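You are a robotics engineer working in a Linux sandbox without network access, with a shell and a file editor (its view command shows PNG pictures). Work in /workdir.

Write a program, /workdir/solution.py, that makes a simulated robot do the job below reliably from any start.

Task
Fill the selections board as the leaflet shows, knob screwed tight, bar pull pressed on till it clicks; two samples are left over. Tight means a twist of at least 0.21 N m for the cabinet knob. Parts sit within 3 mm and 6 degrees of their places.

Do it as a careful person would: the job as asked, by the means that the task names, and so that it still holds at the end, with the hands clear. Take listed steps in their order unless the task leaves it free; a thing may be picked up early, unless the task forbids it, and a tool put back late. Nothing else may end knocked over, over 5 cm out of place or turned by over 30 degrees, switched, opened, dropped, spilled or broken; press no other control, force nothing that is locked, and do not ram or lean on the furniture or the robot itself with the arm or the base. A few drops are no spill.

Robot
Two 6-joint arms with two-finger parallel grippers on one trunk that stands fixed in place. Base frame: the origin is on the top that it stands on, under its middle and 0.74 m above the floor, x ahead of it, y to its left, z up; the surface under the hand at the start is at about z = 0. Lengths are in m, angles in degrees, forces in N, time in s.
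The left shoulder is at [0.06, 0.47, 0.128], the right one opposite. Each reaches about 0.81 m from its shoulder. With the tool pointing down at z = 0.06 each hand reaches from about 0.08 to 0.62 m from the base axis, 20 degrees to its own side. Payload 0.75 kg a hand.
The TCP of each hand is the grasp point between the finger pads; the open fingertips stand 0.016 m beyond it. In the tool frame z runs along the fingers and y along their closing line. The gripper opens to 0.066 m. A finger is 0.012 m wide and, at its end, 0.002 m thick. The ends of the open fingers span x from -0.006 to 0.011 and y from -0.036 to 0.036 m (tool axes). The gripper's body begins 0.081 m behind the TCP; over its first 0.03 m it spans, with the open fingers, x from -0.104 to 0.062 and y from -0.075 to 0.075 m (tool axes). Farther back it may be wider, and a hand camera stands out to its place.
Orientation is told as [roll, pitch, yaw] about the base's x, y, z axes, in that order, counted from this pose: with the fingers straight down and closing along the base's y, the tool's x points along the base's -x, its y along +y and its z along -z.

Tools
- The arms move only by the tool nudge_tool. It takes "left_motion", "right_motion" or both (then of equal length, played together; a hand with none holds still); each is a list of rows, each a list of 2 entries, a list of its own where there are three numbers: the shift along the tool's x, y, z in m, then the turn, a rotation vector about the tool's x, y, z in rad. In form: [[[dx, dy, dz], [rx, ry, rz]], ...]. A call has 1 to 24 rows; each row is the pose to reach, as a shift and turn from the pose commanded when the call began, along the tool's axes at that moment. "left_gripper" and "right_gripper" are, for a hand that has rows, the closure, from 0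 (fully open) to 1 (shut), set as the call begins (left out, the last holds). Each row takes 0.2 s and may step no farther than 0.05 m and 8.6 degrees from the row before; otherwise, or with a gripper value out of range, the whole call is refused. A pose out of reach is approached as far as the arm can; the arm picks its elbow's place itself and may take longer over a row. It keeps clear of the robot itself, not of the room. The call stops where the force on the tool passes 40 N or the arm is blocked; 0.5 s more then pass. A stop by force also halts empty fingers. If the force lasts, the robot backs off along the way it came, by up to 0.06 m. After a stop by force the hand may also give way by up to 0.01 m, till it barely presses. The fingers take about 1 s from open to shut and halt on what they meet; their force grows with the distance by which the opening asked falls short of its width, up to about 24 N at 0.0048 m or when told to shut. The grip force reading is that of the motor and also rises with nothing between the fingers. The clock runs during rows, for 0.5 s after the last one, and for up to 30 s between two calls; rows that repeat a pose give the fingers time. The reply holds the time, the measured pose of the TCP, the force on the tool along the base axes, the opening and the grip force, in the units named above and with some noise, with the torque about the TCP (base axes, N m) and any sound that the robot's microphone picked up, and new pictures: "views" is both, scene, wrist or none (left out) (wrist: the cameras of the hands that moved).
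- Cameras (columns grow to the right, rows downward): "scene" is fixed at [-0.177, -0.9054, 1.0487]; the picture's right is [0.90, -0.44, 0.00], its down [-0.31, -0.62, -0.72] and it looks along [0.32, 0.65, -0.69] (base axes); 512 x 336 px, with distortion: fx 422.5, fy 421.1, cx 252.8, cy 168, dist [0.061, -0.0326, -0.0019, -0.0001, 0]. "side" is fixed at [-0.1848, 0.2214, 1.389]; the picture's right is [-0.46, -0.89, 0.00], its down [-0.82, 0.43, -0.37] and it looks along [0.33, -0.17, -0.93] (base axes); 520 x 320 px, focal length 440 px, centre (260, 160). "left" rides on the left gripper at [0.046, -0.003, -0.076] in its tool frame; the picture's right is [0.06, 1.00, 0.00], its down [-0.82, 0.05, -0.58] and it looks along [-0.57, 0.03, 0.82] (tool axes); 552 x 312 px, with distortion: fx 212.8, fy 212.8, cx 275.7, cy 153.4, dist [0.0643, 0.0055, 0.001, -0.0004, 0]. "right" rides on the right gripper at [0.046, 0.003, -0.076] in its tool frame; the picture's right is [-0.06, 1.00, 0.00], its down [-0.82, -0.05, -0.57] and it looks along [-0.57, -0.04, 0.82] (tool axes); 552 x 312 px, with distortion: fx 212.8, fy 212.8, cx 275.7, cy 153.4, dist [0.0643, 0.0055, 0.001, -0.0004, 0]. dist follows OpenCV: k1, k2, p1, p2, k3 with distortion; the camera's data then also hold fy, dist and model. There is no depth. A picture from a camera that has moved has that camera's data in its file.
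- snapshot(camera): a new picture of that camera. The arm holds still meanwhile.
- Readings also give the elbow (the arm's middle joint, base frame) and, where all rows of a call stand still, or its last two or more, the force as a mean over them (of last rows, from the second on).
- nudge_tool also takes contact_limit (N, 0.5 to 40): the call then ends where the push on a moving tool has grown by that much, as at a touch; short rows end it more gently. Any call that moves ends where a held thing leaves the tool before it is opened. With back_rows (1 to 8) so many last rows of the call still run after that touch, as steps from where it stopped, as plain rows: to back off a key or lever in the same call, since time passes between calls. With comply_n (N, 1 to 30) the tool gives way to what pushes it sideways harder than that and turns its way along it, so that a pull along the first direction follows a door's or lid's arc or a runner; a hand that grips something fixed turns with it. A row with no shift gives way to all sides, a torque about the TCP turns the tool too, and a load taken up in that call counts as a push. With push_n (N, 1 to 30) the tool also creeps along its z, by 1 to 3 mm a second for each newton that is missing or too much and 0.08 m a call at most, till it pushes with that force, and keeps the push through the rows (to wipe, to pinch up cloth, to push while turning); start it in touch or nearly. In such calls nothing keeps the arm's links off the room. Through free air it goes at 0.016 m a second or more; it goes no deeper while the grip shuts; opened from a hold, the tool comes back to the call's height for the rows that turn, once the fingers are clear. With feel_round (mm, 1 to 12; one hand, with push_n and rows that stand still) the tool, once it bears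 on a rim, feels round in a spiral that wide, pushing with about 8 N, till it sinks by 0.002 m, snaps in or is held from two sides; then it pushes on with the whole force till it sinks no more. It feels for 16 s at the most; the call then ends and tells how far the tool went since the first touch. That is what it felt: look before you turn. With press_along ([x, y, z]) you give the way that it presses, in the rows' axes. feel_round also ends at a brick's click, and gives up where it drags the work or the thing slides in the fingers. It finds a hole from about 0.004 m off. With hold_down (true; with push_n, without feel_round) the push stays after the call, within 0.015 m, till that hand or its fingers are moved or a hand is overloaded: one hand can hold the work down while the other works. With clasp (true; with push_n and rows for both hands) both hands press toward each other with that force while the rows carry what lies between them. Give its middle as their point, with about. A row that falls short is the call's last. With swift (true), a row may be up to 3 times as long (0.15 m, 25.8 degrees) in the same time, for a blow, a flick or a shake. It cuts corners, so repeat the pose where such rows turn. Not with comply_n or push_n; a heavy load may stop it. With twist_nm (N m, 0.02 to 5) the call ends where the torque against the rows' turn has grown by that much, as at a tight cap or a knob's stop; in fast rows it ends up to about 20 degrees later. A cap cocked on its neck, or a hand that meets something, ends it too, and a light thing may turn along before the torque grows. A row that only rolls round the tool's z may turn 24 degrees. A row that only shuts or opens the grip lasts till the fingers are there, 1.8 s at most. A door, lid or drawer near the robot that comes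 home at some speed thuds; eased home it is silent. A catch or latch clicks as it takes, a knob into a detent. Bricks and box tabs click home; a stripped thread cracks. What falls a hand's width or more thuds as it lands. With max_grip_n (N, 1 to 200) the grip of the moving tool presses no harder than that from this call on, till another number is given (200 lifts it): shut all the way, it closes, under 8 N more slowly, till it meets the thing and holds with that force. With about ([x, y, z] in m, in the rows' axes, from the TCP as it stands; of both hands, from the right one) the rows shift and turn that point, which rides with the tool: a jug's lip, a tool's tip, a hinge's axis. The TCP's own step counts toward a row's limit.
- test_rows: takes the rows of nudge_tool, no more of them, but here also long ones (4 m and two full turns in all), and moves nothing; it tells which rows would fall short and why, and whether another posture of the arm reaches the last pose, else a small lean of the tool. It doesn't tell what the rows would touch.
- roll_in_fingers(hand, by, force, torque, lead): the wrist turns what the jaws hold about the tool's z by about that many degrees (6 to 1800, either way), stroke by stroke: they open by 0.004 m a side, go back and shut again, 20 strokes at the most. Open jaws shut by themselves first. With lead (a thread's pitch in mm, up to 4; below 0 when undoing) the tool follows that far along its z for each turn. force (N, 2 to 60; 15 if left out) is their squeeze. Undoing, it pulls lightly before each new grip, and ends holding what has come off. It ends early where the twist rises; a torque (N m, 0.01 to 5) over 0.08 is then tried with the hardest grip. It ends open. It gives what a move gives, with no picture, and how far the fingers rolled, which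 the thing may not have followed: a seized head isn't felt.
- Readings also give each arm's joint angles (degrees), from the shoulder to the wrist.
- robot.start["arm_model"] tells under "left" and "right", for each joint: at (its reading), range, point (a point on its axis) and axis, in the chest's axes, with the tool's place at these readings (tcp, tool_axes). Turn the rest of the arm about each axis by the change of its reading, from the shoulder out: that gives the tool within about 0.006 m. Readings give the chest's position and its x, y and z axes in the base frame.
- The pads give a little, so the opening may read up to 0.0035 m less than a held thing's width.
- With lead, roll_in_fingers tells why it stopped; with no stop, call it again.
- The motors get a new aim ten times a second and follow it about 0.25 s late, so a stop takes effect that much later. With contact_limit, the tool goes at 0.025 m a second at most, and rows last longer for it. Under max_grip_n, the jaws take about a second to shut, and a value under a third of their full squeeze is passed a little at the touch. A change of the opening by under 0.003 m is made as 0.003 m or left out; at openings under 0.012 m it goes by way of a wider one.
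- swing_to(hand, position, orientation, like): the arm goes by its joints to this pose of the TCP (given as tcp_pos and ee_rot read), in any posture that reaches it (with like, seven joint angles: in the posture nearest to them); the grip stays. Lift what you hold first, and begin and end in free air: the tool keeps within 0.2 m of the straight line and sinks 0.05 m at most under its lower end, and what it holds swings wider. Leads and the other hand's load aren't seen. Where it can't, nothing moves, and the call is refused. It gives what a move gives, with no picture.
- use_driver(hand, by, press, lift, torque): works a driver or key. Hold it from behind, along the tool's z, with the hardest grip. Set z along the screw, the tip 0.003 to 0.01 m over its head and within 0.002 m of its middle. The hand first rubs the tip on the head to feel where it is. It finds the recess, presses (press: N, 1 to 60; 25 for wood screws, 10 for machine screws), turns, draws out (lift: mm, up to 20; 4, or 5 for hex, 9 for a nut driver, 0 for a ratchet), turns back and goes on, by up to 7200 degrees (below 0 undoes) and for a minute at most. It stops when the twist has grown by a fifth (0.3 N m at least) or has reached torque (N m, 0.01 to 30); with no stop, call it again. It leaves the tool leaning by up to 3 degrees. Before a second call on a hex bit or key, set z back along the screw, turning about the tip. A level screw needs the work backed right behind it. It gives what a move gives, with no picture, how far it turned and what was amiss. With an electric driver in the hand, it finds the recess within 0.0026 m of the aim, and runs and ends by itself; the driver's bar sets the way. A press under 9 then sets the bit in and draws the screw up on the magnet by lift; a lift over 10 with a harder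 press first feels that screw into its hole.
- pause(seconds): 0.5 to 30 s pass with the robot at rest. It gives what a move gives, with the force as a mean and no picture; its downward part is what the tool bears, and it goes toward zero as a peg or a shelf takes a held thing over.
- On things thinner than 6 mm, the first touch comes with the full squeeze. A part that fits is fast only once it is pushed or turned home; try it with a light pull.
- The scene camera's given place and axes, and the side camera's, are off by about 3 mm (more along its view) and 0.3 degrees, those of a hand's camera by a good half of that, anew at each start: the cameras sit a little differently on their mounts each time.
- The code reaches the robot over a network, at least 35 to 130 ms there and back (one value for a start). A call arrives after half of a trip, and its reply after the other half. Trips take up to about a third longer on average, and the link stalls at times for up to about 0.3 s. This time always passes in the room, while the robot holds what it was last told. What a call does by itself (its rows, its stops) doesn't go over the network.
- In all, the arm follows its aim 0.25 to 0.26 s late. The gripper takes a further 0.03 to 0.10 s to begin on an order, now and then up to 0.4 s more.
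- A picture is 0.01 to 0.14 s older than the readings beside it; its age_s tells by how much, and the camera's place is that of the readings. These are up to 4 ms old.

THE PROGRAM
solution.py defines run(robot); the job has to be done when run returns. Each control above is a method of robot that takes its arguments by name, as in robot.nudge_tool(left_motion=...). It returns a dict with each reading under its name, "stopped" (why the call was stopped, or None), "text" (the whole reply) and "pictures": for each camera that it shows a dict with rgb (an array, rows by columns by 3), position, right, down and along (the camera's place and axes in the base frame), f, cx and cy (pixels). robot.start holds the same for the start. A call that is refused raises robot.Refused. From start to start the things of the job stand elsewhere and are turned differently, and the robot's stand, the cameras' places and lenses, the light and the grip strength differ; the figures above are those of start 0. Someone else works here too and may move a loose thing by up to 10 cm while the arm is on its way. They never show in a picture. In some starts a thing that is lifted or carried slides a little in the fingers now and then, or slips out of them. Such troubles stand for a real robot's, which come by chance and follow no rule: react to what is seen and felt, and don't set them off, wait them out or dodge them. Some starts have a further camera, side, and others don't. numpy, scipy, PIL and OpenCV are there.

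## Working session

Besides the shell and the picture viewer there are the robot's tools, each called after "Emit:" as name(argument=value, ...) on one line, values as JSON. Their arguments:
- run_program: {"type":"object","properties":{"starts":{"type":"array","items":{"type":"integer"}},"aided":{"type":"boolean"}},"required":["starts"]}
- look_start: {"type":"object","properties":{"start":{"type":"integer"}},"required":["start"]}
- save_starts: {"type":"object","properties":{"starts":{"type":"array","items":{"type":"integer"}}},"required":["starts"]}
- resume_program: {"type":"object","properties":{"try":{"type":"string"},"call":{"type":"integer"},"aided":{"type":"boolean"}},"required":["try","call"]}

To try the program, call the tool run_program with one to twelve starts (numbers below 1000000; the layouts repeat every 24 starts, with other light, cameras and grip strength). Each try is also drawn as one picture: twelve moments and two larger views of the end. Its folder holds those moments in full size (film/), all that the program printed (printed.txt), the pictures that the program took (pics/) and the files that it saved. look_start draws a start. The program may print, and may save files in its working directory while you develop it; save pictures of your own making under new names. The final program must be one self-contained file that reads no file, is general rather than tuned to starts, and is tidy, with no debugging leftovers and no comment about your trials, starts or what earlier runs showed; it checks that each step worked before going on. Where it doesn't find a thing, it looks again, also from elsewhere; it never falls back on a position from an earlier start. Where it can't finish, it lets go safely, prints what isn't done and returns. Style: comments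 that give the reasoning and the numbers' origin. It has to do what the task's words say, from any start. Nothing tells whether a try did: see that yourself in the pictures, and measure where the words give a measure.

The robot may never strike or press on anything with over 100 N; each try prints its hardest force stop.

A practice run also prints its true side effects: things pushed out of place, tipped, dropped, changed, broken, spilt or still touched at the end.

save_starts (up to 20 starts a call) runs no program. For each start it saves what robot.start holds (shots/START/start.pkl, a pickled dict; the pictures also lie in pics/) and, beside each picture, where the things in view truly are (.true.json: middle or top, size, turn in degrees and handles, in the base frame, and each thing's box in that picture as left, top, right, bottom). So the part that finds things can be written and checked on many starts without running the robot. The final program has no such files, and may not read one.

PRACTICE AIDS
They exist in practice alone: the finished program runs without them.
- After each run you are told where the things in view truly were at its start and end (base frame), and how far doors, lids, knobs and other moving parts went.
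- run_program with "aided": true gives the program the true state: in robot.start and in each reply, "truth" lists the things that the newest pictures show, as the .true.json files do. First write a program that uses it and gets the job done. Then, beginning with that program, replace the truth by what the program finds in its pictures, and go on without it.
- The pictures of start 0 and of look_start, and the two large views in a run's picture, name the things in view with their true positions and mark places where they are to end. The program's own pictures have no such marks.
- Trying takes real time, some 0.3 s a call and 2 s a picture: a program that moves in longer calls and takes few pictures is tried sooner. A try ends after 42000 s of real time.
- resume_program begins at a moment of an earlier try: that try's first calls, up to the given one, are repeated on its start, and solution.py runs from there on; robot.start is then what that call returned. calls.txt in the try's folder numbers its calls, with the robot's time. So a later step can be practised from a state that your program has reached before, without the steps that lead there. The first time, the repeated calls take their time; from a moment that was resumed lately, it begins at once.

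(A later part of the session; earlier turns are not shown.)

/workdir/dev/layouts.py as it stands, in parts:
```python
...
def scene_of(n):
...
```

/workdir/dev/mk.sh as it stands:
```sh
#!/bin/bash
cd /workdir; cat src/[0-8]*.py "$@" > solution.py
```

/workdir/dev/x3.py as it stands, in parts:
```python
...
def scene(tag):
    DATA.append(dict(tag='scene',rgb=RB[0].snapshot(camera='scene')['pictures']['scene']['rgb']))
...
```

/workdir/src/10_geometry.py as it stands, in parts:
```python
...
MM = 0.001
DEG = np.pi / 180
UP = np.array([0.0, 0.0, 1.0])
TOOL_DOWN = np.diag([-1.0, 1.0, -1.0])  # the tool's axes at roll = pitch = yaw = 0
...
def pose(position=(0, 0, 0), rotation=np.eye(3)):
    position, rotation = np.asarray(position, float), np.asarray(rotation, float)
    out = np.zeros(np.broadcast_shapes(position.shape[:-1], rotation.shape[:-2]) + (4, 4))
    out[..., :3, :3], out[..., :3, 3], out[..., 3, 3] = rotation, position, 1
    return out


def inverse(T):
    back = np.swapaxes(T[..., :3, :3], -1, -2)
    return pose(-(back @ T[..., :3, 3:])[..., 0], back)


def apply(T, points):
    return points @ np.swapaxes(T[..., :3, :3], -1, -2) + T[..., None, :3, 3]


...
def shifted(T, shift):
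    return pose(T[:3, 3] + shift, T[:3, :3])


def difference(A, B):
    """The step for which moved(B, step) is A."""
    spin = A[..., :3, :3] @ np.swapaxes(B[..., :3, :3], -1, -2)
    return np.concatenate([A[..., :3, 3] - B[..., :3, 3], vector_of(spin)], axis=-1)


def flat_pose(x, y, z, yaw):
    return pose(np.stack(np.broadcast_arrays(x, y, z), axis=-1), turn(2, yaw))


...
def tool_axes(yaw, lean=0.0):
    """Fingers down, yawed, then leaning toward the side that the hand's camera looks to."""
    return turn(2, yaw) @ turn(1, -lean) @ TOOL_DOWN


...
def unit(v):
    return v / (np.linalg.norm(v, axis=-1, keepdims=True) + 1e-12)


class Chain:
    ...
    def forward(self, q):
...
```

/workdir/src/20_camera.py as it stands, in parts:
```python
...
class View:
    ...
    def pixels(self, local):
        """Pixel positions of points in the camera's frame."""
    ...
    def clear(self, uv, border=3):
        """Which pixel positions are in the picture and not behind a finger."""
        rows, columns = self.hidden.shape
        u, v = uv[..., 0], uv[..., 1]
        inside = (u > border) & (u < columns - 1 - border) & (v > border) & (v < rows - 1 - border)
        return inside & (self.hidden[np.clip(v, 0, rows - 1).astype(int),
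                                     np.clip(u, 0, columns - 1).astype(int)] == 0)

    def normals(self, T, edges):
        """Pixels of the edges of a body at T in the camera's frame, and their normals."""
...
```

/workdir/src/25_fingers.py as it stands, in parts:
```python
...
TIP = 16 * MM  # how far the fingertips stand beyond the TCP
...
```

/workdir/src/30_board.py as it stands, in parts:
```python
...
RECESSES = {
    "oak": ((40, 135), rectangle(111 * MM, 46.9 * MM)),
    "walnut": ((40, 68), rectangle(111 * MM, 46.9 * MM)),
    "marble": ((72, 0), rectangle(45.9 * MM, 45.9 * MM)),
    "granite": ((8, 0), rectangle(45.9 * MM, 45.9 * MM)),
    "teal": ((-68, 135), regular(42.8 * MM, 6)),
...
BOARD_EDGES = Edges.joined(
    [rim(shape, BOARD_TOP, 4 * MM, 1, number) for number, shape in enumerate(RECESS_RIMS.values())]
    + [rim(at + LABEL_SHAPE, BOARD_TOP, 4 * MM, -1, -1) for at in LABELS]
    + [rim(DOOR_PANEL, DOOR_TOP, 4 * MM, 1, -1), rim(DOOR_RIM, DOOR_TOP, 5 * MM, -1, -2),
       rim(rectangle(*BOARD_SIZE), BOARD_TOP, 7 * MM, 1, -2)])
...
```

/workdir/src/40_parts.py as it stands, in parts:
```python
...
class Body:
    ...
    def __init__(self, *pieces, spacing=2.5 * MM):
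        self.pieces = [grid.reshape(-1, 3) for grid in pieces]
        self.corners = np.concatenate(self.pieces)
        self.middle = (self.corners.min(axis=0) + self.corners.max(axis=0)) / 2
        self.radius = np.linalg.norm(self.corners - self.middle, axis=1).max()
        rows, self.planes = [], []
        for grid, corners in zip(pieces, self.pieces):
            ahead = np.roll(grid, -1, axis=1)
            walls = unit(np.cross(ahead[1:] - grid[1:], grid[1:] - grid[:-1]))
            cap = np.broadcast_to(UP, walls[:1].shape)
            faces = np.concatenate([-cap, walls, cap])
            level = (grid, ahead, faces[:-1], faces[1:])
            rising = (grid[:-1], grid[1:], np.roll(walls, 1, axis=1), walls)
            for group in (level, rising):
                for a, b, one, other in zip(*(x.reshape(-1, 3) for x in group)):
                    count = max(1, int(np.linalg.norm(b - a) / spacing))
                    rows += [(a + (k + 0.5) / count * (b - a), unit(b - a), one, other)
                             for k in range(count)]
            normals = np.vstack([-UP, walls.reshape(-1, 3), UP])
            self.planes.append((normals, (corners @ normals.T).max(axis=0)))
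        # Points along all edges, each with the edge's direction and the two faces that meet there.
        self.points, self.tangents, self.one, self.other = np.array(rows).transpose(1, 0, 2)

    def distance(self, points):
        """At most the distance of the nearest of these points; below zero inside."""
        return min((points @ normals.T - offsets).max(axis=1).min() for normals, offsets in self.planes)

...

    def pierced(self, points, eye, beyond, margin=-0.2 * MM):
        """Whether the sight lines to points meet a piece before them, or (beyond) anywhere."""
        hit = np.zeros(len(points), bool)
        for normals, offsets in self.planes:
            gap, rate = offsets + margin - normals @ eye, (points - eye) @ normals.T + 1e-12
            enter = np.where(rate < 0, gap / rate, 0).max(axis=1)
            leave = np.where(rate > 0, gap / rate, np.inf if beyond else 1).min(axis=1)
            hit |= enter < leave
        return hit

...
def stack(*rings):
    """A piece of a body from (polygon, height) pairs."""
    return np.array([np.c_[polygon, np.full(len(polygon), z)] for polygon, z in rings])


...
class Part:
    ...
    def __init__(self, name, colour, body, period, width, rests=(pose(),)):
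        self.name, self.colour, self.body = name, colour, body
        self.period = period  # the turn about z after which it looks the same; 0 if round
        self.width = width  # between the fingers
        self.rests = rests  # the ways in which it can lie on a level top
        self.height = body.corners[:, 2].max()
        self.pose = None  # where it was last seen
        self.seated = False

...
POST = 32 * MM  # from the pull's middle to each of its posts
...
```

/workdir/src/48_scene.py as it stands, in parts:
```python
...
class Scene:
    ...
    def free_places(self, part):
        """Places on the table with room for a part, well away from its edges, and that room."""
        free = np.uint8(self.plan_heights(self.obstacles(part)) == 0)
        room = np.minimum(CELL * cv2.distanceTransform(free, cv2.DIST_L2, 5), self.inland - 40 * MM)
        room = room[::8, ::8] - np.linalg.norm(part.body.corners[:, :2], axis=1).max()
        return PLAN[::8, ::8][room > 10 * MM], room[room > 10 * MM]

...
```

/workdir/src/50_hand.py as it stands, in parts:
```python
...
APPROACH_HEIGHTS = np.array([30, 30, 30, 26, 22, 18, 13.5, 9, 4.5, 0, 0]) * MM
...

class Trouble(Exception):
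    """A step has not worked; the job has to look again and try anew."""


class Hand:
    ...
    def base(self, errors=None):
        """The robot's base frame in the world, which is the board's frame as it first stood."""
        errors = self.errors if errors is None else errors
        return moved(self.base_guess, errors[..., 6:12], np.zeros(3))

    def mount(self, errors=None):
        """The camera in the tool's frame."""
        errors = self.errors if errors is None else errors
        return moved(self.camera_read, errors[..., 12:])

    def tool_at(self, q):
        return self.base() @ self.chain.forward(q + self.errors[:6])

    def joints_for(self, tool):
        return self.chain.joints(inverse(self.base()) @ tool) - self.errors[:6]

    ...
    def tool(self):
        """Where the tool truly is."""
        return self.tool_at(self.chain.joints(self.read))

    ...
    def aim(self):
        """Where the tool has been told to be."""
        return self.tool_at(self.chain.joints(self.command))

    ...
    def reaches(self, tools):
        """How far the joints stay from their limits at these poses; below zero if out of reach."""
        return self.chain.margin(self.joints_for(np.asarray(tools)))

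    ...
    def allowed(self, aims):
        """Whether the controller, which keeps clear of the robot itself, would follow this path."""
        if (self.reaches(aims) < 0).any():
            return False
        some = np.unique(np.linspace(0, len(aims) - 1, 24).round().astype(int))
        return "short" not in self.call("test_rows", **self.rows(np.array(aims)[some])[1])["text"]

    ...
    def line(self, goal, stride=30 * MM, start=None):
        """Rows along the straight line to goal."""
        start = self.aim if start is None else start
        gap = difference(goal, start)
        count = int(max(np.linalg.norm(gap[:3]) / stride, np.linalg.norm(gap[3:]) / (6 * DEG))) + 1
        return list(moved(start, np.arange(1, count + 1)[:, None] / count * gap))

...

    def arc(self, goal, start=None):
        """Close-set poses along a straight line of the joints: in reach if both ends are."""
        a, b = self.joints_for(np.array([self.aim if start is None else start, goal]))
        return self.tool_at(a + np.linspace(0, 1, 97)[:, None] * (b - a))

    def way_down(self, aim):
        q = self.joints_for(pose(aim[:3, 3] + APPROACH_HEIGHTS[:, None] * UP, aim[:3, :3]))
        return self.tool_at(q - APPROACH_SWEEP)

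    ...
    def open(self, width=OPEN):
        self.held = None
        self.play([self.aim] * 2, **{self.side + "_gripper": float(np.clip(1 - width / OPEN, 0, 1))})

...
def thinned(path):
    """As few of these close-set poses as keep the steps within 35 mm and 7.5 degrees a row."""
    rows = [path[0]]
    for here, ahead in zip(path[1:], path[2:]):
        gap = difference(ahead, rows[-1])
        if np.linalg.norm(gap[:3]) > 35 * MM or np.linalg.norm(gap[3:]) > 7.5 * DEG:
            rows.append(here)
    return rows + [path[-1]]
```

```bash
cd /workdir && python3 - <<'EOF'
import re
s=open('src/40_parts.py').read()
a=s.index('    def distance(self, points):');b=s.index('    def pierced(')
s=s[:a]+'''    def distances(self, points):
        """How far each point is from the body, a little less off its corners; below zero inside."""
        return np.min([(points @ normals.T - offsets).max(axis=-1) for normals, offsets in self.planes], axis=0)

'''+s[b:]
s=s.replace('''        self.middle = (self.corners.min(axis=0) + self.corners.max(axis=0)) / 2
''','''        self.low, self.high = self.corners.min(axis=0), self.corners.max(axis=0)
        self.middle = (self.low + self.high) / 2
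''').replace("self.height = body.corners[:, 2].max()","self.height = body.high[2]")
open('src/40_parts.py','w').write(s)
EOF
grep -n "\.gap(\|\.distance(" src/*.py
cat > src/60_plan.py <<'EOF'
# --------------------------------------------------------------------------------------
# Planning: which hand takes a part how, by way of which places, and along which path
# --------------------------------------------------------------------------------------
PAD = np.array([3.8 * MM, 0, TIP])  # midway between the fingertips, in the tool's frame
ROOMY = 40 * MM  # more room than this is not told apart


def grid(xs, ys, zs):
    return np.stack(np.meshgrid(xs, ys, zs), axis=-1).reshape(-1, 3) * MM


def finger_points(opening):
    """Points over both fingers, which taper from their feet to a tip of 12 by 2.5 mm."""
    z = np.array([16, 13, 10, 7, 4, 0, -5, -12, -20, -30, -41, -60])
    back, front, thick = (np.interp(z, [-81, -41, 16], sizes)
                          for sizes in ([-35, -23, -2], [35, 26, 10], [42, 31, 2.5]))
    points = np.vstack([np.c_[back + share * (front - back), outer * thick, z] for share, outer in
                        ((0, 0), (0, 1), (0.25, 1), (0.5, 1), (0.75, 1), (1, 1), (1, 0))])
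    points = points * MM + [0, opening / 2, 0]
    return np.vstack([points, points * [1, -1, 1]])


# The gripper's body as the robot's description gives it, its camera, and the wrist behind it.
HOUSING = np.vstack([grid(np.linspace(-104, 62, 9), np.linspace(-75, 75, 8), [-81]),
                     grid([-104, 62], np.linspace(-75, 75, 6), [-111]),
                     grid(np.linspace(-70, 30, 4), [-75, 75], [-111]),
                     grid([32, 62], [-16, 16], [-62]),
                     grid([-70, 0, 62], [-60, 0, 60], [-140]), grid([-45, 0, 45], [-45, 0, 45], [-190])])


def clearance(tools, points, obstacles, overhang=False):
    """For each pose of the tool, how far these points of it stay from the obstacles.

    With overhang, what is lower than all the points does not count."""
    points = apply(tools, points)
    low, high = points.min(axis=1), points.max(axis=1)
    room = np.where(overhang & (low[:, 2] > MM), ROOMY, np.minimum(low[:, 2], ROOMY))
    for body, T in obstacles:
        corners = apply(T, body.corners)
        near = ((low < corners.max(axis=0) + ROOMY) & (high > corners.min(axis=0) - ROOMY)).all(axis=1)
        if overhang:
            near &= low[:, 2] < corners[:, 2].max()
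        local = apply(inverse(T), points[near])
        close = ((local > body.low - ROOMY) & (local < body.high + ROOMY)).all(axis=-1)
        distances = np.full(close.shape, ROOMY)
        distances[close] = body.distances(local[close])
        room[near] = np.minimum(room[near], distances.min(axis=1))
    return room


def shortage(have, want, least):
    """A cost that is 1 at want, grows fast below it and is endless below least."""
    return np.where(have > least, (want / np.maximum(have, least)) ** 2, np.inf)


class Grasp:
    """The tool's pose in a part's frame, what it costs, and whether it can seat the part."""

    def __init__(self, tip, axes, cost=0.0, seats=True, on_tool=PAD):
        self.tool = pose(np.array(tip) * MM - axes @ on_tool, axes)
        self.cost, self.seats = cost, seats


def grasps(part):
    leans = np.array([0, -10, 10, -20, 20, -30, 30]) * DEG
    # Leaning forward costs more: the camera then looks flatly along the table.
    costs = (leans / np.where(leans > 0, 22 * DEG, 30 * DEG)) ** 2
    if part.name != "pull":
        # The fingertips end 3 mm above a recess's rim, and take the knob round its whole head.
        tip = {"backplate": 4, "knob": 12}.get(part.name, min(part.height / MM - 9, 10))
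        yaw = 90 * DEG if part.period == 60 * DEG else 0  # a hexagon's flats face x
        axial = part.name == "knob"  # the wrist has to turn it about its own axis
        return [Grasp([0, 0, tip + 6 * abs(np.sin(lean))], tool_axes(yaw, lean), cost,
                      not (axial and lean), PAD * [not axial, 1, 1])
                for lean, cost in zip(leans, costs) if part.name != "backplate" or abs(lean) < 25 * DEG]
    # Upright, the bar is held 16 mm off its middle, so that the camera sees both of its ends.
    found = [Grasp([-16, 0, 21], tool_axes(0, lean), cost) for lean, cost in zip(leans[:3], costs)]
    lying = part.rests[1][:3, :3].T
    for yaw in (0, np.pi):
        found += [Grasp([0, -3 + 6 * abs(np.sin(lean)), 26.5], lying @ tool_axes(yaw, lean), cost, False)
                  for lean, cost in zip(leans[:5], costs)]
    # To stand it up, the fingers take a post, closing along the bar. Slanting by 36 degrees while
    # it lies and by 54 once it stands, the gripper's body stays just clear of the table.
    slanted = lying @ tool_axes(90 * DEG, -36 * DEG)
    return found + [Grasp([x / MM, -0.8, 8], slanted, 0.0, False, np.array([-1.3 * MM, 0, TIP]))
                    for x in (-POST, POST)]


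class Hold:
    """One hand's fingers round a part that is at pose, and how far they open there."""

    def __init__(self, hand, grasp, pose, opening, label):
        self.hand, self.grasp, self.pose, self.opening = hand, grasp, pose, opening
        self.label = label
        self.tool = pose @ grasp.tool


class Planner:
    RELAY = 3.0  # the cost of putting a part down and taking it up again

    def __init__(self, scene, hands):
        self.scene, self.hands = scene, hands

    def board_in_view(self, hand, tools):
        """How much of the board's pattern the camera sees ahead of the fingers; 1 is plenty."""
        local = apply(inverse(tools @ hand.mount()) @ self.scene.board, BOARD_EDGES.points[::4])
        uv = hand.lens.pixels(local)
        shown = hand.lens.clear(uv) & (uv[..., 1] < hand.lens.centre[1] + 20) & (local[..., 2] > 0)
        return (shown * (0.1 / np.maximum(local[..., 2], 0.08)) ** 2).sum(axis=1) / 30

    def rate(self, hand, part, tools, at_seat):
        """The cost of each of these poses of the tool, and the opening that suits it."""
        risen = pose(tools[:, :3, 3] + APPROACH_HEIGHTS[0] * UP, tools[:, :3, :3])
        costs = shortage(np.minimum(hand.reaches(tools), hand.reaches(risen)), 10 * DEG, 3.5 * DEG)
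        openings, some = np.zeros(len(tools)), np.isfinite(costs)
        if some.any():
            tools, obstacles = tools[some], self.scene.obstacles(part)
            room = np.minimum(*(clearance(T, HOUSING, obstacles) for T in (tools, risen[some])))
            costs[some] += shortage(room, 13 * MM, 6 * MM)
            # The tool swerves by up to 5 mm as it lifts, so the fingers open wide where they can.
            widths = part.width + np.array([18, 12, 8]) * MM
            tight = np.array([shortage(clearance(tools, finger_points(width), obstacles, True), 4 * MM, MM)
                              for width in widths]) + [[0], [0.4], [1.2]]
            costs[some] += tight.min(axis=0)
            openings[some] = widths[tight.argmin(axis=0)]
            if at_seat:
                costs[some] += 0.5 / (0.2 + self.board_in_view(hand, tools))
        return costs, openings

    def relay_poses(self, part):
        """A few roomy places, handy for one arm or for both, in every attitude."""
        places, room = self.scene.free_places(part)
        if not len(places):
            return []
        # An arm works best about 0.4 m from its shoulder.
        strain = [abs(np.linalg.norm(places - apply(hand.base(), hand.chain.shoulder[None])[0, :2], axis=1) - 0.4)
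                  for hand in self.hands]
        chosen = []
        for awkward in strain + [np.maximum(*strain)]:
            merit = np.minimum(room, 70 * MM) - 0.3 * awkward
            for _ in range(2):
                chosen.append(places[merit.argmax()])
                merit[np.linalg.norm(places - chosen[-1], axis=1) < 80 * MM] -= 1
        return [flat_pose(*at, 0, yaw) @ rest for at in np.unique(chosen, axis=0) for rest in part.rests
                for yaw in np.arange(0, (part.period if rest[2, 2] > 0.5 else 2 * np.pi) or 1e-3, 30 * DEG)]

    def table_of_costs(self, part, poses, ways, seat=None):
        """Costs and openings by pose of the part, way of holding it and twin of that pose."""
        twins = np.array(poses)[:, None] @ part.twins()
        costs, openings = np.full((2, len(poses), len(ways), twins.shape[1]), np.inf)
        for k, (hand, grasp) in enumerate(ways):
            if grasp.seats or not seat:
                rated = self.rate(hand, part, (twins @ grasp.tool).reshape(-1, 4, 4), seat)
                costs[:, k], openings[:, k] = np.reshape(rated, (2, len(poses), -1))
        return twins, costs + np.array([grasp.cost for _, grasp in ways])[:, None], openings

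    def next_move(self, part):
        """The holds at which to take a part and to let it go, and whether that is its seat."""
        ways = [(hand, grasp) for hand in self.hands for grasp in grasps(part)]
        # At its seat a part is reckoned 2 mm high: it may drop the last bit.
        seat = shifted(self.scene.board @ self.scene.seat(part), 2 * MM * UP)
        tables = [self.table_of_costs(part, [part.pose], ways), self.table_of_costs(part, [seat], ways, True)]
        if (tables[0][1].min(axis=2) + tables[1][1].min(axis=2)).min() > self.RELAY:
            relays = self.relay_poses(part)
            tables += [self.table_of_costs(part, relays, ways)] if relays else []
        twins, costs, openings = (np.concatenate(column) for column in zip(*tables))
        for _ in range(40):
            best = costs.min(axis=2)
            # What is still to pay once the part lies at each pose: 0 is its start and 1 its seat.
            onward = np.where(np.arange(len(best)) == 1, 0.0, np.inf)
            for _ in range(2):
                onward[2:] = self.RELAY + (best[2:] + (best + onward[:, None]).min(axis=0)).min(axis=1)
            total = best[0] + best + onward[:, None]
            if np.isinf(total.min()):
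                break
            target, way = np.unravel_index(total.argmin(), total.shape)
            labels = [(k, way, costs[k, way].argmin()) for k in (0, target)]
            holds = [Hold(*ways[way], twins[k, twin], openings[k, way, twin], label)
                     for label in labels for k, _, twin in [label]]
            refused = [hold for hold in holds if self.route(hold.hand, above(hold.tool), hold.tool) is None]
            if not refused:
                holds[0].cost = total.min()  #D
                return *holds, target == 1
            costs[refused[0].label] = np.inf
        raise Trouble(f"no hand can take the {part.name} from where it is to its place")

    def route(self, hand, goal, then=None):
        """Rows from where the hand is to goal: up, across by the joints, and down.

        None if every such path is too tight, or if the controller would not follow it on to then."""
        points = np.vstack([HOUSING, finger_points(hand.width)[::2]])
        if hand.held:
            points = np.vstack([points, apply(hand.grip, hand.held.body.points[::5])])
        obstacles = self.scene.obstacles(hand.held)
        shoulder, paths = apply(hand.base(), hand.chain.shoulder[None])[0], []
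        for height in (70 * MM, 100 * MM, 140 * MM, 200 * MM):
            for tuck in (0, 0.5):  # an outstretched arm can rise only while it draws back
                a, b = (shifted(T, max(height - T[2, 3], 0) * (UP + tuck * unit((shoulder - T[:3, 3]) * [1, 1, 0])))
                        for T in (hand.aim, goal))
                if hand.reaches([a, b]).min() < DEG:
                    continue
                rise, across, sink = hand.line(a, 15 * MM), thinned(hand.arc(b, a)), hand.line(goal, 15 * MM, b)
                room = clearance(np.array(rise + across + sink), points, obstacles)
                if room.min() > min(room[0], 5 * MM) - MM:
                    danger = ((20 * MM / np.maximum(room, MM)) ** 3).sum() - len(room) * (20 * MM / ROOMY) ** 3
                    # The arm trails its aim, so it waits a row at each corner.
                    paths.append((danger + 20 * height + tuck, rise + across + [b] + sink, room))
        for _, path, room in sorted(paths, key=lambda entry: entry[0])[:3]:
            if hand.allowed(path + ([] if then is None else [then])):
                self.last_room = room  #D
                return path
        return None


def above(tool, height=40 * MM):
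    return shifted(tool, height * UP)
EOF
cat > tmp/p.py <<'EOF'
exec(open('/workdir/dev/layouts.py').read().split("if __name__")[0])
class FakeRobot:
    class Refused(Exception): pass
    def __init__(s,st): s.start=st
    def test_rows(s,**k): return dict(text='every row is in reach')
ORDER=list(RECESSES)+['backplate','knob','pull']
def lean_of(T): return np.degrees(np.arccos(-T[2,2]))*np.sign(-T[2,0]+1e-9)
def goto(P,h,goal):
    path=P.route(h,goal)
    if path is None: print('   NO ROUTE');m=-1
    else: m=P.last_room[2:-2].min() if len(P.last_room)>4 else 0.04
    h.command=h.chain.forward(h.joints_for(goal));return m
for n in [int(a) for a in sys.argv[1:]] or range(24):
    S,B,st,T=scene_of(n);rb=FakeRobot(st);H=[Hand(rb,s) for s in('left','right')]
    for h in H: h.base_guess=pose(-B);h.command=pose([0.34,np.sign(h.chain.shoulder[1])*0.42,0.25],TOOL_DOWN)
    P=Planner(S,H);out=[];t0=time.time()
    for name in ORDER:
        p=S.parts[name]
        for leg in range(4):
            try: a,b,final=P.next_move(p)
            except Trouble as e: out.append(f'\n  !!! {e}\n');break
            h=a.hand;h.width=a.opening;m1=goto(P,h,above(a.tool));h.held=p;h.grip=inverse(a.grasp.tool);m2=goto(P,h,above(b.tool));h.held=None
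            if a.cost>3 or not final or min(m1,m2)<0.012: out.append(f"{name}:{h.side[0]} c{a.cost:.1f} l{lean_of(a.tool):.0f} o{(a.opening-p.width)*500:.0f}"+('' if final else f' ->{(b.pose[:2,3]*1000).round()}')+(f' room{m1*1000:.0f},{m2*1000:.0f}' if min(m1,m2)<0.012 else ''))
            p.pose=b.pose
            if final: break
        p.seated=True
    print(n,round(time.time()-t0),'; '.join(out),flush=True)
EOF
python3 tmp/p.py 0 1 2
```

```text
0 3 
  !!! no hand can take the pull from where it is to its place

1 4 orange:l c5.4 l0 o9 room16,10; 
  !!! no hand can take the pull from where it is to its place

2 3 teal:l c3.1 l-30 o9; 
  !!! no hand can take the pull from where it is to its place
```

```bash
cd /workdir && sed -i 's/if a.cost>3 or not final/if a.cost>THR or not final/; s/^for n in \[int/import os;THR=float(os.environ.get("THR",3))\nfor n in [int/' tmp/p.py && THR=0 python3 tmp/p.py 0 2 && cat > tmp/q.py <<'EOF'
exec(open('/workdir/tmp/p.py').read().split("import os")[0])
S,B,st,T=scene_of(0);rb=FakeRobot(st);H=[Hand(rb,s) for s in('left','right')]
for h in H: h.base_guess=pose(-B)
for k,p in S.parts.items(): p.seated=k not in('pull','ash','pink')
P=Planner(S,H);p=S.parts['pull'];h=H[1]
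g=grasps(p)[-1];print(g.tool)
al=36*DEG;z=-np.array([0,np.cos(al),np.sin(al)]);x=np.array([0,np.sin(al),-np.cos(al)]);print(np.c_[x,np.cross(z,x),z])
for X in(p.pose,flat_pose(0.1,-0.4,0,0)):
  t=(X@g.tool)[None];print(h.reaches(t)/DEG,clearance(t,HOUSING,S.obstacles(p)),clearance(t,finger_points(0.03),S.obstacles(p),True),apply(t,finger_points(0.03))[0,:,2].min())
EOF
python3 tmp/q.py
```

```text
0 3 oak:l c0.8 l0 o9; walnut:l c1.7 l0 o9; marble:l c1.1 l0 o9; granite:l c1.4 l0 o9; teal:r c1.8 l-10 o9; orange:r c1.2 l-10 o9; green:r c0.7 l0 o9; blue:r c0.8 l0 o9; yellow:r c0.9 l0 o9; backplate:r c0.7 l0 o9; knob:r c0.7 l0 o9; 
  !!! no hand can take the pull from where it is to its place

2 4 oak:l c0.8 l0 o9; walnut:l c2.2 l0 o6; marble:l c1.1 l-10 o9; granite:l c1.3 l0 o9; teal:l c3.1 l-30 o9; orange:r c1.3 l-10 o9; green:r c0.8 l0 o9; blue:r c0.8 l0 o9; yellow:r c0.9 l0 o9; backplate:r c0.7 l0 o9; knob:r c0.8 l0 o9; 
  !!! no hand can take the pull from where it is to its place

[[-0.   -1.   -0.    0.03]
 [ 0.59  0.   -0.81  0.01]
 [ 0.81 -0.    0.59 -0.  ]
 [ 0.    0.    0.    1.  ]]
[[ 0.    1.   -0.  ]
 [ 0.59 -0.   -0.81]
 [-0.81  0.   -0.59]]
[-0.89] [0.01] [0.04] 0.00528855032339527
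[-9.96] [-0.15] [-0.06] -0.05883874482010151
```

```bash
cd /workdir && sed -i 's/slanted = lying @ tool_axes(90 \* DEG, -36 \* DEG)/slanted = lying @ tool_axes(-90 * DEG, -36 * DEG)/' src/60_plan.py && python3 tmp/q.py && (python3 tmp/p.py $(seq 0 11) > tmp/o1 & python3 tmp/p.py $(seq 12 23) > tmp/o2; wait; cat tmp/o1 tmp/o2)
```

```text
[[-0.    1.   -0.    0.03]
 [ 0.59  0.   -0.81  0.01]
 [-0.81 -0.   -0.59  0.02]
 [ 0.    0.    0.    1.  ]]
[[ 0.    1.   -0.  ]
 [ 0.59 -0.   -0.81]
 [-0.81  0.   -0.59]]
[36.34] [0.02] [0.04] 0.00528855032339527
[33.81] [0.] [-0.] -0.0011418920364369076
0 3 
  !!! no hand can take the pull from where it is to its place

1 4 orange:l c5.4 l0 o9 room16,10; 
  !!! no hand can take the pull from where it is to its place

2 4 teal:l c3.1 l-30 o9; 
  !!! no hand can take the pull from where it is to its place

3 3 
  !!! no hand can take the pull from where it is to its place

4 4 
  !!! no hand can take the pull from where it is to its place

5 4 
  !!! no hand can take the pull from where it is to its place

6 3 
  !!! no hand can take the pull from where it is to its place

   NO ROUTE
7 4 teal:r c2.1 l-20 o9 room40,-1000; knob:r c4.5 l-10 o9 ->[ 108. -272.]; 
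  !!! no hand can take the pull from where it is to its place

8 3 
  !!! no hand can take the pull from where it is to its place

9 4 
  !!! no hand can take the pull from where it is to its place

10 4 
  !!! no hand can take the pull from where it is to its place

11 3 
  !!! no hand can take the pull from where it is to its place

12 4 
  !!! no hand can take the pull from where it is to its place

13 3 
  !!! no hand can take the pull from where it is to its place

14 3 
  !!! no hand can take the pull from where it is to its place

   NO ROUTE
15 4 teal:r c3.2 l-20 o9 room33,-1000; knob:r c4.6 l-10 o9 ->[ 204. -464.]; 
  !!! no hand can take the pull from where it is to its place

16 4 
  !!! no hand can take the pull from where it is to its place

17 5 teal:r c3.2 l-20 o9; orange:l c1.9 l-20 o9 room28,7; green:r c0.8 l0 o9 room4,28; 
  !!! no hand can take the pull from where it is to its place

18 4 teal:r c3.3 l-20 o9; 
  !!! no hand can take the pull from where it is to its place

19 4 orange:r c1.7 l-20 o9 room8,7; 
  !!! no hand can take the pull from where it is to its place

   NO ROUTE
20 4 teal:l c1.4 l-10 o9 room30,7; orange:r c1.1 l-10 o9 room40,-1000; 
  !!! no hand can take the pull from where it is to its place

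21 4 teal:r c3.2 l-20 o9; 
  !!! no hand can take the pull from where it is to its place

22 4 green:r c1.1 l-10 o9 room9,34; 
  !!! no hand can take the pull from where it is to its place

23 5 green:r c1.1 l-10 o9 room11,29; 
  !!! no hand can take the pull from where it is to its place
```

```bash
cd /workdir && python3 - <<'EOF'
s=open('src/60_plan.py').read()
s=s.replace('''    With overhang, what is lower than all the points does not count."""
    points = apply(tools, points)
    low, high = points.min(axis=1), points.max(axis=1)
    room = np.where(overhang & (low[:, 2] > MM), ROOMY, np.minimum(low[:, 2], ROOMY))
''','''    With overhang, what is lower than all the points does not count. The table is granted
    10 mm: its height is well known, and a part that is set down touches it first."""
    points = apply(tools, points)
    low, high = points.min(axis=1), points.max(axis=1)
    room = np.minimum(low[:, 2] + 10 * MM, ROOMY)
''')
open('src/60_plan.py','w').write(s)
EOF
cat > tmp/q.py <<'EOF'
src=open('/workdir/tmp/p.py').read()
src=src.replace("if path is None: print('   NO ROUTE');m=-1","""if path is None:
        m=-1;print(h.joints_for(np.array([h.aim,goal]))/DEG,h.aim[:3,3],goal[:3,3])
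        for x in DBG: print(x)""").replace("    path=P.route(h,goal)","    DBG.clear();path=P.route(h,goal)")
pl=open('/workdir/src/60_plan.py').read().replace("                if room.min() > min","                DBG.append((height,tuck,(room*1000).round()))\n                if room.min() > min")
DBG=[]
exec(src.replace("class FakeRobot","exec(pl)\nclass FakeRobot"))
EOF
python3 tmp/q.py 7 15 20
```

```text
[[  85.41    2.4   122.76   20.09   41.38  124.83]
 [  78.84   49.69   42.26  -15.45   75.11 -128.87]] [-0.26 -0.09  0.06] [-0.08  0.13  0.08]
(0.07, 0, array([ 23.,  23.,  19.,  15.,  12.,   9.,   8.,   2.,  -3.,  -7., -11., -14., -18., -22., -25., -28., -30., -29., -26., -23., -18., -13.,  -7.,  -1.,   4.,  10.,  17.,  23.,  26.,  29.,  33.,  34.,
        30.,  30.,  31.,  31.,  31.,  31.,  30.,  27.,  28.,  31.,  33.,  33.,  33.,  34.,  34.,  35.,  35.,  32.,  32.]))
(0.07, 0.5, array([ 25.,  25.,  21.,  17.,  14.,  10.,   9.,   3.,  -2.,  -6., -11., -15., -19., -23., -26., -28., -30., -28., -26., -22., -17., -12.,  -6.,  -1.,   4.,  10.,  17.,  23.,  26.,  29.,  33.,  34.,
        30.,  30.,  31.,  31.,  31.,  32.,  30.,  26.,  28.,  31.,  33.,  33.,  34.,  34.,  35.,  35.,  35.,  32.,  32.]))
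(0.1, 0, array([ 23.,  23.,  34.,  34.,  29.,  25.,  20.,  14.,   8.,   2.,  -2.,  -7., -10., -13., -17., -21., -24., -26., -28., -28., -26., -22., -18., -12.,  -6.,   1.,   6.,  11.,  18.,  23.,  28.,  30.,
        34.,  39.,  40.,  40.,  40.,  39.,  40.,  36.,  32.,  28.,  29.,  32.,  36.,  40.,  40.,  40.,  40.,  40.,  40.,  40.,  34.,  32.]))
(0.1, 0.5, array([ 28.,  34.,  39.,  39.,  37.,  38.,  31.,  24.,  16.,   8.,   2.,  -5., -10., -14., -18., -20., -20., -19., -18., -15., -12.,  -9.,  -7.,  -4.,   0.,   5.,   9.,  13.,  17.,  20.,  23.,  27.,
        29.,  30.,  31.,  31.,  29.,  29.,  27.,  23.,  18.,  18.,  20.,  23.,  30.,  40.,  40.,  40.,  40.,  40.,  40.,  40.,  34.,  32.]))
(0.14, 0, array([ 23.,  25.,  34.,  34.,  34.,  34.,  34.,  29.,  24.,  20.,  14.,   8.,   2.,  -3.,  -7., -11., -13., -15., -19., -22., -24., -25., -26., -25., -23., -19., -13.,  -7.,  -0.,   8.,  14.,  20.,
        26.,  32.,  35.,  38.,  40.,  40.,  40.,  40.,  40.,  40.,  40.,  37.,  33.,  33.,  35.,  39.,  40.,  40.,  40.,  40.,  40.,  40.,  40.,  40.,  40.,  40.,  35.,  32.]))
(0.14, 0.5, array([28., 34., 40., 40., 40., 40., 40., 40., 40., 40., 36., 28., 21., 14.,  8.,  5.,  2.,  1., -0.,  0.,  2.,  3.,  3.,  5.,  7.,  8.,  9., 10., 13., 13., 15., 17., 18., 17., 17., 19., 19., 17.,
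       16., 15., 12.,  7.,  3.,  3.,  4., 10., 17., 26., 35., 40., 40., 40., 40., 40., 40., 40., 40., 40., 35., 32.]))
(0.2, 0.5, array([ 28.,  34.,  39.,  40.,  40.,  40.,  40.,  40.,  40.,  40.,  40.,  40.,  40.,  40.,  40.,  40.,  40.,  40.,  40.,  37.,  34.,  32.,  30.,  32.,  34.,  33.,  33.,  31.,  31.,  30.,  28.,  26.,
        25.,  23.,  21.,  19.,  18.,  14.,  10.,   8.,   5.,   4.,  -0.,  -7., -11., -14., -14., -11.,  -4.,   4.,  12.,  17.,  22.,  29.,  33.,  38.,  39.,  40.,  40.,  40.,  40.,  40.,  40.,  40.,
        40.,  40.,  40.,  40.,  35.,  32.]))
7 4 teal:r c2.1 l-20 o9 room40,-1000; knob:r c4.5 l-10 o9 ->[ 108. -272.]; pull:r c5.6 l-36 o9 ->[ 156. -416.]
[[ 85.05   4.18 120.42  22.03  62.24  64.52]
 [ 77.4   56.11  29.93   4.44  74.45 166.94]] [-0.23 -0.19  0.06] [-0.07  0.13  0.08]
(0.07, 0, array([ 40.,  40.,  11., -20.,  -9.,  -8.,  -7., -14., -10.,  19.,  40.,  40.,  40.,  39.,  36.,  33.,  32.,  32.]))
(0.07, 0.5, array([ 40.,  40.,  13., -18.,  -9.,  -8.,  -7., -13., -10.,  19.,  40.,  40.,  40.,  39.,  36.,  33.,  32.,  32.]))
(0.1, 0, array([ 40.,  40.,  40.,  40.,  15., -19., -11., -10.,  -8., -13., -10.,  19.,  40.,  40.,  40.,  40.,  40.,  40.,  40.,  34.,  32.]))
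(0.1, 0.5, array([ 40.,  40.,  40.,  40.,  29.,  -3.,  -3.,  -1.,  -2.,  -5., -15.,   7.,  32.,  40.,  40.,  40.,  40.,  40.,  40.,  34.,  32.]))
(0.14, 0.5, array([40., 40., 40., 40., 40., 40., 40., 40., 19.,  5., 12., 10.,  6., -1., -7., 16., 40., 40., 40., 40., 40., 40., 40., 40., 35., 32.]))
(0.2, 0.5, array([40., 40., 40., 40., 40., 40., 40., 40., 40., 40., 40., 40., 40., 40., 32., 27., 32., 28., 21.,  5.,  1., 21., 40., 40., 40., 40., 40., 40., 40., 40., 40., 40., 40., 40., 35., 32.]))
15 5 teal:r c3.3 l-20 o9 room40,-1000; knob:r c4.7 l-10 o9 ->[ 204. -464.]; pull:r c5.5 l-36 o9 ->[ 180. -368.]
[[  98.92  -21.25  145.19   -3.57   65.57  -17.33]
 [  74.43   37.89   62.19   -7.31   72.88 -133.84]] [-0.26 -0.3   0.07] [-0.07  0.06  0.08]
(0.07, 0, array([ 36.,  36.,  37.,  40.,  40.,  17.,  -5., -23., -21., -24., -14.,   2.,  19.,  38.,  34.,  24.,  24.]))
(0.07, 0.5, array([ 33.,  33.,  38.,  40.,  40.,  19.,  -4., -22., -22., -23., -14.,   2.,  19.,  37.,  34.,  24.,  24.]))
(0.1, 0, array([ 36.,  40.,  40.,  40.,  40.,  40.,  40.,  19.,  -3., -22., -22., -23., -15.,   2.,  19.,  37.,  40.,  40.,  33.,  24.]))
(0.1, 0.5, array([ 32.,  32.,  27.,  27.,  40.,  40.,  40.,  36.,  13.,  -7., -23., -21., -16.,  -5.,  10.,  28.,  40.,  40.,  34.,  24.]))
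(0.14, 0, array([ 36.,  40.,  40.,  40.,  40.,  40.,  40.,  40.,  40.,  20.,  -2., -21., -22., -23., -15.,   1.,  19.,  37.,  40.,  40.,  40.,  40.,  40.,  35.,  24.]))
(0.14, 0.5, array([ 32.,  31.,  26.,  26.,  29.,  37.,  37.,  40.,  40.,  40.,  40.,  40.,  19.,   0., -15., -21., -13.,   2.,  18.,  35.,  40.,  40.,  40.,  40.,  35.,  24.]))
(0.2, 0, array([ 36.,  40.,  40.,  40.,  40.,  40.,  40.,  40.,  40.,  40.,  40.,  40.,  40.,  19.,  -4., -22., -21., -24., -13.,   2.,  20.,  38.,  40.,  40.,  40.,  40.,  40.,  40.,  40.,  40.,  40.,  36.,
        24.]))
(0.2, 0.5, array([32., 32., 26., 26., 28., 37., 32., 27., 21., 14.,  8.,  8., 35., 40., 40., 40., 40., 40., 37., 20.,  5., -5., -6.,  3., 21., 35., 37., 38., 40., 40., 40., 40., 40., 40., 35., 24.]))
20 4 teal:l c1.4 l-10 o9 room30,7; orange:r c1.1 l-10 o9 room40,-1000; pull:r c5.6 l-36 o9 ->[ 156. -416.]
```

```bash
cd /workdir && python3 - <<'EOF'
s=open('src/50_hand.py').read()
a=s.index('    def arc(self');b=s.index('    def way_down')
s=s[:a]+'''    def arc(self, goal, start=None, fold=0.0):
        """Rows along a straight line of the joints, which is in reach if both its ends are.

        With fold, up to 1, the arm draws in on the way."""
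        a, b = self.joints_for(np.array([self.aim if start is None else start, goal]))
        share = np.linspace(0, 1, 129)[:, None]
        bulge = fold * np.nan_to_num(FOLDED - (a + b) / 2)
        return thinned(self.tool_at(a + share * (b - a) + 4 * share * (1 - share) * bulge))

'''+s[b:]
s=s.replace('''

class Trouble(Exception):''','''
# Shoulder, elbow and wrist with the tool 0.15 m high and 0.32 m out: clear of mast and leaflet.
FOLDED = np.array([np.nan, -5, 110, np.nan, 75, np.nan]) * DEG


class Trouble(Exception):''',1)
s=s.replace('''    rows = [path[0]]
    for here, ahead in zip(path[1:], path[2:]):
        gap = difference(ahead, rows[-1])
        if np.linalg.norm(gap[:3]) > 35 * MM or np.linalg.norm(gap[3:]) > 7.5 * DEG:
            rows.append(here)
    return rows + [path[-1]]
''','''    steps = difference(path[1:], path[:-1])
    sizes = np.maximum(np.linalg.norm(steps[:, :3], axis=1) / (35 * MM),
                       np.linalg.norm(steps[:, 3:], axis=1) / (7.5 * DEG))
    rows, gone = [path[0]], 0.0
    for here, size in zip(path, sizes):
        if gone + size > 1:
            rows.append(here)
            gone = 0.0
        gone += size
    return rows + [path[-1]]
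''')
open('src/50_hand.py','w').write(s)
s=open('src/60_plan.py').read()
a=s.index('        shoulder, paths = ');b=s.index('        for _, path, room in sorted')
s=s[:a]+'''        paths = []
        for height in (70 * MM, 100 * MM, 140 * MM, 200 * MM):
            a, b = (highest(hand, T, height) for T in (hand.aim, goal))
            for fold in (0, 0.5, 1):
                # The arm trails its aim, so it waits a row at each corner.
                path = hand.line(a, 15 * MM) + hand.arc(b, a, fold) + [b] + hand.line(goal, 15 * MM, b)
                room = clearance(np.array(path), points, obstacles)
                if room.min() > min(room[0], 5 * MM) - MM:
                    danger = ((20 * MM / np.maximum(room, MM)) ** 3 - (20 * MM / ROOMY) ** 3).sum()
                    paths.append((danger + 20 * height + 2 * fold, path, room))
'''+s[b:]
s+='''

def highest(hand, tool, height):
    """The tool raised to this height, or as far toward it as the arm reaches."""
    poses = pose(tool[:3, 3] + np.linspace(0, max(height - tool[2, 3], 0), 12)[:, None] * UP, tool[:3, :3])
    return poses[max(np.cumprod(hand.reaches(poses) > 2 * DEG).sum() - 1, 0)]
'''
open('src/60_plan.py','w').write(s)
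EOF
(python3 tmp/p.py $(seq 0 11) > tmp/o1 & python3 tmp/p.py $(seq 12 23) > tmp/o2; wait; cat tmp/o1 tmp/o2)
```

```text
0 3 pull:r c5.5 l-36 o9 ->[ 132. -320.]
1 3 orange:r c3.3 l-30 o9 room7,40; pull:r c5.5 l-36 o9 ->[ 180. -296.]
2 3 teal:l c3.2 l-30 o9; pull:r c5.5 l-36 o9 ->[ 132. -416.]
3 3 pull:r c5.6 l-36 o9 ->[ 156. -416.]
4 3 pull:r c5.5 l-36 o9 ->[ 156. -416.]
5 4 pull:r c9.8 l-10 o9 ->[ 156. -432.]; pull:r c5.5 l-36 o9 ->[ 156. -416.]
6 3 pull:r c5.6 l-36 o9 ->[ 132. -320.]
   NO ROUTE
7 4 teal:r c2.1 l-20 o9 room34,-1000; knob:r c4.5 l-10 o9 ->[ 108. -272.]; pull:r c5.6 l-36 o9 ->[ 156. -416.]
8 3 pull:r c5.5 l-36 o9 ->[ 156. -416.]
9 3 pull:r c5.5 l-36 o9 ->[ 180. -320.] room8,35
10 3 pull:r c8.5 l-36 o9 ->[ 132. -320.]
11 3 pull:r c5.5 l-36 o9 ->[ 156. -416.]
12 3 pull:r c9.0 l0 o9 ->[ 156. -399.]; pull:r c5.5 l-36 o9 ->[ 132. -320.]
13 3 pull:r c5.5 l-36 o9 ->[ 156. -416.]
14 3 pull:r c5.5 l-36 o9 ->[ 132. -320.]
   NO ROUTE
15 4 teal:r c3.3 l-20 o9 room36,-1000; knob:r c4.7 l-10 o9 ->[ 204. -464.]; pull:r c5.5 l-36 o9 ->[ 180. -368.]
16 3 pull:r c5.5 l-36 o9 ->[ 156. -416.]
   NO ROUTE
17 4 teal:r c3.2 l-20 o9; orange:l c1.9 l-20 o9 room21,-1000; green:r c0.8 l0 o9 room9,28; pull:r c9.0 l0 o9 ->[ 204. -432.]; pull:r c5.5 l-36 o9 ->[ 204. -416.]
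18 4 teal:r c3.3 l-20 o9; pull:r c9.0 l0 o9 ->[ 172. -354.]; pull:r c5.5 l-36 o9 ->[ 180. -368.]
19 4 orange:r c1.2 l-10 o9 room8,24; pull:r c9.1 l0 o9 ->[ 156. -399.]; pull:r c5.5 l-36 o9 ->[ 132. -320.]
   NO ROUTE
20 3 teal:l c1.4 l-10 o9 room22,6; orange:r c1.1 l-10 o9 room36,-1000; pull:r c5.6 l-36 o9 ->[ 156. -416.]
21 3 marble:l c0.8 l0 o9 room19,6; teal:r c3.2 l-20 o9; pull:r c5.5 l-36 o9 ->[ 204. -416.]
22 4 green:r c1.3 l-10 o9 room11,32; pull:r c9.0 l0 o9 ->[ 156. -399.]; pull:r c5.5 l-36 o9 ->[ 132. -296.]
23 5 
  !!! no hand can take the green from where it is to its place
; pull:r c5.8 l-36 o9 ->[ 156. -416.]
```

```bash
cd /workdir && python3 - <<'EOF'
s=open('src/50_hand.py').read()
a=s.index('        With fold, up to 1');b=s.index('    def way_down')
s=s[:a]+'''        With fold, up to 1, the arm first draws in, then turns, and then reaches out again."""
        a, b = self.joints_for(np.array([self.aim if start is None else start, goal]))
        share = np.linspace(0, 1, 257)[:, None]
        q = a + np.clip((share - fold / 4) / (1 - fold / 2), 0, 1) * (b - a)
        drawn = fold * np.minimum(4 * np.minimum(share, 1 - share), 1)
        return thinned(self.tool_at(q + drawn * np.nan_to_num(FOLDED - q)))

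'''+s[b:]
open('src/50_hand.py','w').write(s)
EOF
(python3 tmp/p.py $(seq 0 11) > tmp/o1 & python3 tmp/p.py $(seq 12 23) > tmp/o2; wait; cat tmp/o1 tmp/o2) | sed 's/pull:r c5.. l-36 o9 ->[^]]*]//'
```

```text
0 3 
1 4 orange:l c5.4 l0 o9 room6,10; 
2 3 teal:l c3.2 l-30 o9; 
3 3 
4 3 
5 4 green:r c0.8 l0 o9 room9,21; pull:r c9.8 l-10 o9 ->[ 156. -432.]; 
6 3 
7 4 knob:r c4.5 l-10 o9 ->[ 108. -272.]; 
8 3 
9 3 pull:r c6.5 l-36 o9 ->[ 204. -416.]
10 3 pull:r c8.5 l-36 o9 ->[ 132. -320.]
11 3 
12 4 pull:r c9.0 l0 o9 ->[ 156. -399.]; 
13 3 
14 3 
15 4 teal:r c3.3 l-20 o9; knob:r c4.7 l-10 o9 ->[ 204. -464.]; 
16 3 
17 4 teal:r c3.2 l-20 o9; green:r c0.8 l0 o9 room5,9; pull:r c9.0 l0 o9 ->[ 204. -432.]; 
18 4 teal:r c3.3 l-20 o9; pull:r c9.0 l0 o9 ->[ 172. -354.]; 
19 4 pull:r c9.1 l0 o9 ->[ 156. -399.]; 
   NO ROUTE
20 3 teal:l c1.4 l-10 o9 room22,6; orange:r c1.1 l-10 o9 room36,-1000; 
   NO ROUTE
21 3 marble:l c0.8 l0 o9 room19,-1000; teal:r c3.2 l-20 o9; 
22 4 green:r c1.1 l-10 o9 room8,32; pull:r c9.0 l0 o9 ->[ 156. -399.]; 
23 3 
```

```bash
cd /workdir && sed -i 's/DBG.append((height,tuck,/DBG.append((height,fold,/' tmp/q.py && python3 tmp/q.py 20 21 | cut -c1-260 | grep -v "^(0.07\|^(0.14\|^    "
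```

```text
[[  98.92  -21.25  145.19   -3.57   65.57  -17.33]
 [  74.43   37.89   62.19   -7.31   72.88 -133.84]] [-0.26 -0.3   0.07] [-0.07  0.06  0.08]
(0.1, 0, array([ 36.,  40.,  40.,  40.,  40.,  40.,  40.,  16.,  -7., -24., -23., -21.,  -7.,  11.,  30.,  40.,  40.,  40.,  33.,  24.]))
(0.1, 0.5, array([ 36.,  40.,  40.,  40.,  40.,  40.,  40.,  24.,  10.,  -0.,  -8., -13., -14., -13.,  -8.,   2.,   8.,  22.,  38.,  40.,  40.,  40.,  33.,  24.]))
(0.1, 1, array([36., 40., 40., 40., 40., 40., 40., 30.,  3., -1., -5., -7., -5., -1.,  7., 18., 31., 40., 40., 40., 40., 40., 40., 40., 40., 34., 38., 40., 40., 40., 40., 33., 24.]))
(0.2, 0, array([ 36.,  40.,  40.,  40.,  40.,  40.,  40.,  40.,  40.,  40.,  40.,  40.,  40.,  17.,  -5., -24., -23., -22.,  -7.,   9.,  30.,  40.,  40.,  40.,  40.,  40.,  40.,  40.,  40.,  40.,  40.,  40.,
(0.2, 0.5, array([ 36.,  40.,  40.,  40.,  40.,  40.,  40.,  40.,  40.,  40.,  40.,  40.,  40.,  19.,   5.,  -5., -13., -17., -19., -16.,  -9.,   1.,  11.,  29.,  40.,  40.,  40.,  40.,  40.,  40.,  40.,  40.,
(0.2, 1, array([36., 40., 40., 40., 40., 40., 40., 40., 40., 40., 40., 40., 40., 24., -0., -3., -7., -7., -5.,  1., 10., 22., 36., 40., 40., 40., 40., 40., 40., 40., 40., 36., 37., 40., 40., 40., 40., 40.,
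20 3 teal:l c1.4 l-10 o9 room22,6; orange:r c1.1 l-10 o9 room36,-1000; pull:r c5.6 l-36 o9 ->[ 156. -416.]
[[114.47 -22.33 145.07   0.    57.27 -11.53]
 [ 58.38  33.8   68.57  -0.    77.63 -31.62]] [-0.28  0.25  0.07] [ 0.07 -0.    0.08]
(0.1, 0, array([ 40.,  40.,  40.,  40.,  40.,  40.,  40.,  26.,  10.,  -2., -17., -11.,  25.,  40.,  40.,  40.,  40.,  40.,  40.,  40.,  33.,  23.]))
(0.1, 0.5, array([40., 40., 40., 40., 40., 40., 40., 18., 14., 11.,  5.,  3., 24., 40., 40., 40., 40., 40., 40., 40., 40., 33., 23.]))
(0.1, 1, array([40., 40., 40., 40., 40., 40., 40., 40., 18., -7.,  5., 19., 27., 39., 40., 40., 40., 40., 40., 40., 40., 40., 40., 40., 40., 33., 23.]))
(0.2, 0, array([ 40.,  40.,  40.,  40.,  40.,  40.,  40.,  40.,  40.,  40.,  40.,  40.,  40.,  27.,  11.,  -2., -16., -13.,  23.,  40.,  40.,  40.,  40.,  40.,  40.,  40.,  40.,  40.,  40.,  40.,  40.,  40.,
(0.2, 0.5, array([40., 40., 40., 40., 40., 40., 40., 40., 40., 40., 40., 40., 36., 17., 12.,  7.,  2., -0., 26., 40., 40., 40., 40., 40., 40., 40., 40., 40., 40., 40., 40., 40., 40., 36., 23.]))
(0.2, 1, array([40., 40., 40., 40., 40., 40., 40., 40., 40., 40., 40., 40., 40., 40., 18., -7.,  5., 19., 27., 39., 40., 40., 40., 40., 40., 40., 40., 40., 40., 40., 40., 40., 40., 40., 40., 40., 40., 36.,
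21 3 marble:l c0.8 l0 o9 room19,-1000; teal:r c3.2 l-20 o9; pull:r c5.5 l-36 o9 ->[ 204. -416.]
```

```bash
cd /workdir && sed -i 's/FOLDED = np.array(\[np.nan, -5, 110, np.nan, 75, np.nan\])/FOLDED = np.array([np.nan, -18, 123, np.nan, 75, np.nan])/; s/0.15 m high and 0.32 m out/0.15 m high and 0.25 m out/' src/50_hand.py && (python3 tmp/p.py $(seq 0 11) > tmp/o1 & python3 tmp/p.py $(seq 12 23) > tmp/o2; wait; cat tmp/o1 tmp/o2) | sed 's/pull:r c5.. l-36 o9 ->[^]]*]//' | grep -v "^[0-9]* . $"
```

```text
1 4 orange:l c5.4 l0 o9 room6,10; 
2 3 teal:l c3.2 l-30 o9; 
5 4 pull:r c9.8 l-10 o9 ->[ 156. -432.]; 
7 3 knob:r c4.5 l-10 o9 ->[ 108. -272.]; 
10 3 pull:r c8.5 l-36 o9 ->[ 132. -320.]
12 4 pull:r c9.0 l0 o9 ->[ 156. -399.]; 
15 4 teal:r c3.3 l-20 o9; knob:r c4.7 l-10 o9 ->[ 204. -464.]; 
17 4 teal:r c3.2 l-20 o9; pull:r c9.0 l0 o9 ->[ 204. -432.]; 
18 4 teal:r c3.3 l-20 o9; pull:r c9.0 l0 o9 ->[ 172. -354.]; 
19 4 pull:r c9.1 l0 o9 ->[ 156. -399.]; 
20 3 teal:l c1.4 l-10 o9 room22,6; 
21 3 teal:r c3.2 l-20 o9; 
22 4 pull:r c9.0 l0 o9 ->[ 156. -399.]; 
```

```bash
cd /workdir && ls src && grep -n "thinned\|def arc" src/*.py
```

```text
10_geometry.py
20_camera.py
25_fingers.py
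30_board.py
40_parts.py
45_search.py
48_scene.py
50_hand.py
60_plan.py
src/50_hand.py:182:    def arc(self, goal, start=None, fold=0.0):
src/50_hand.py:190:        return thinned(self.tool_at(q + drawn * np.nan_to_num(FOLDED - q)))
src/50_hand.py:233:def thinned(path):
```

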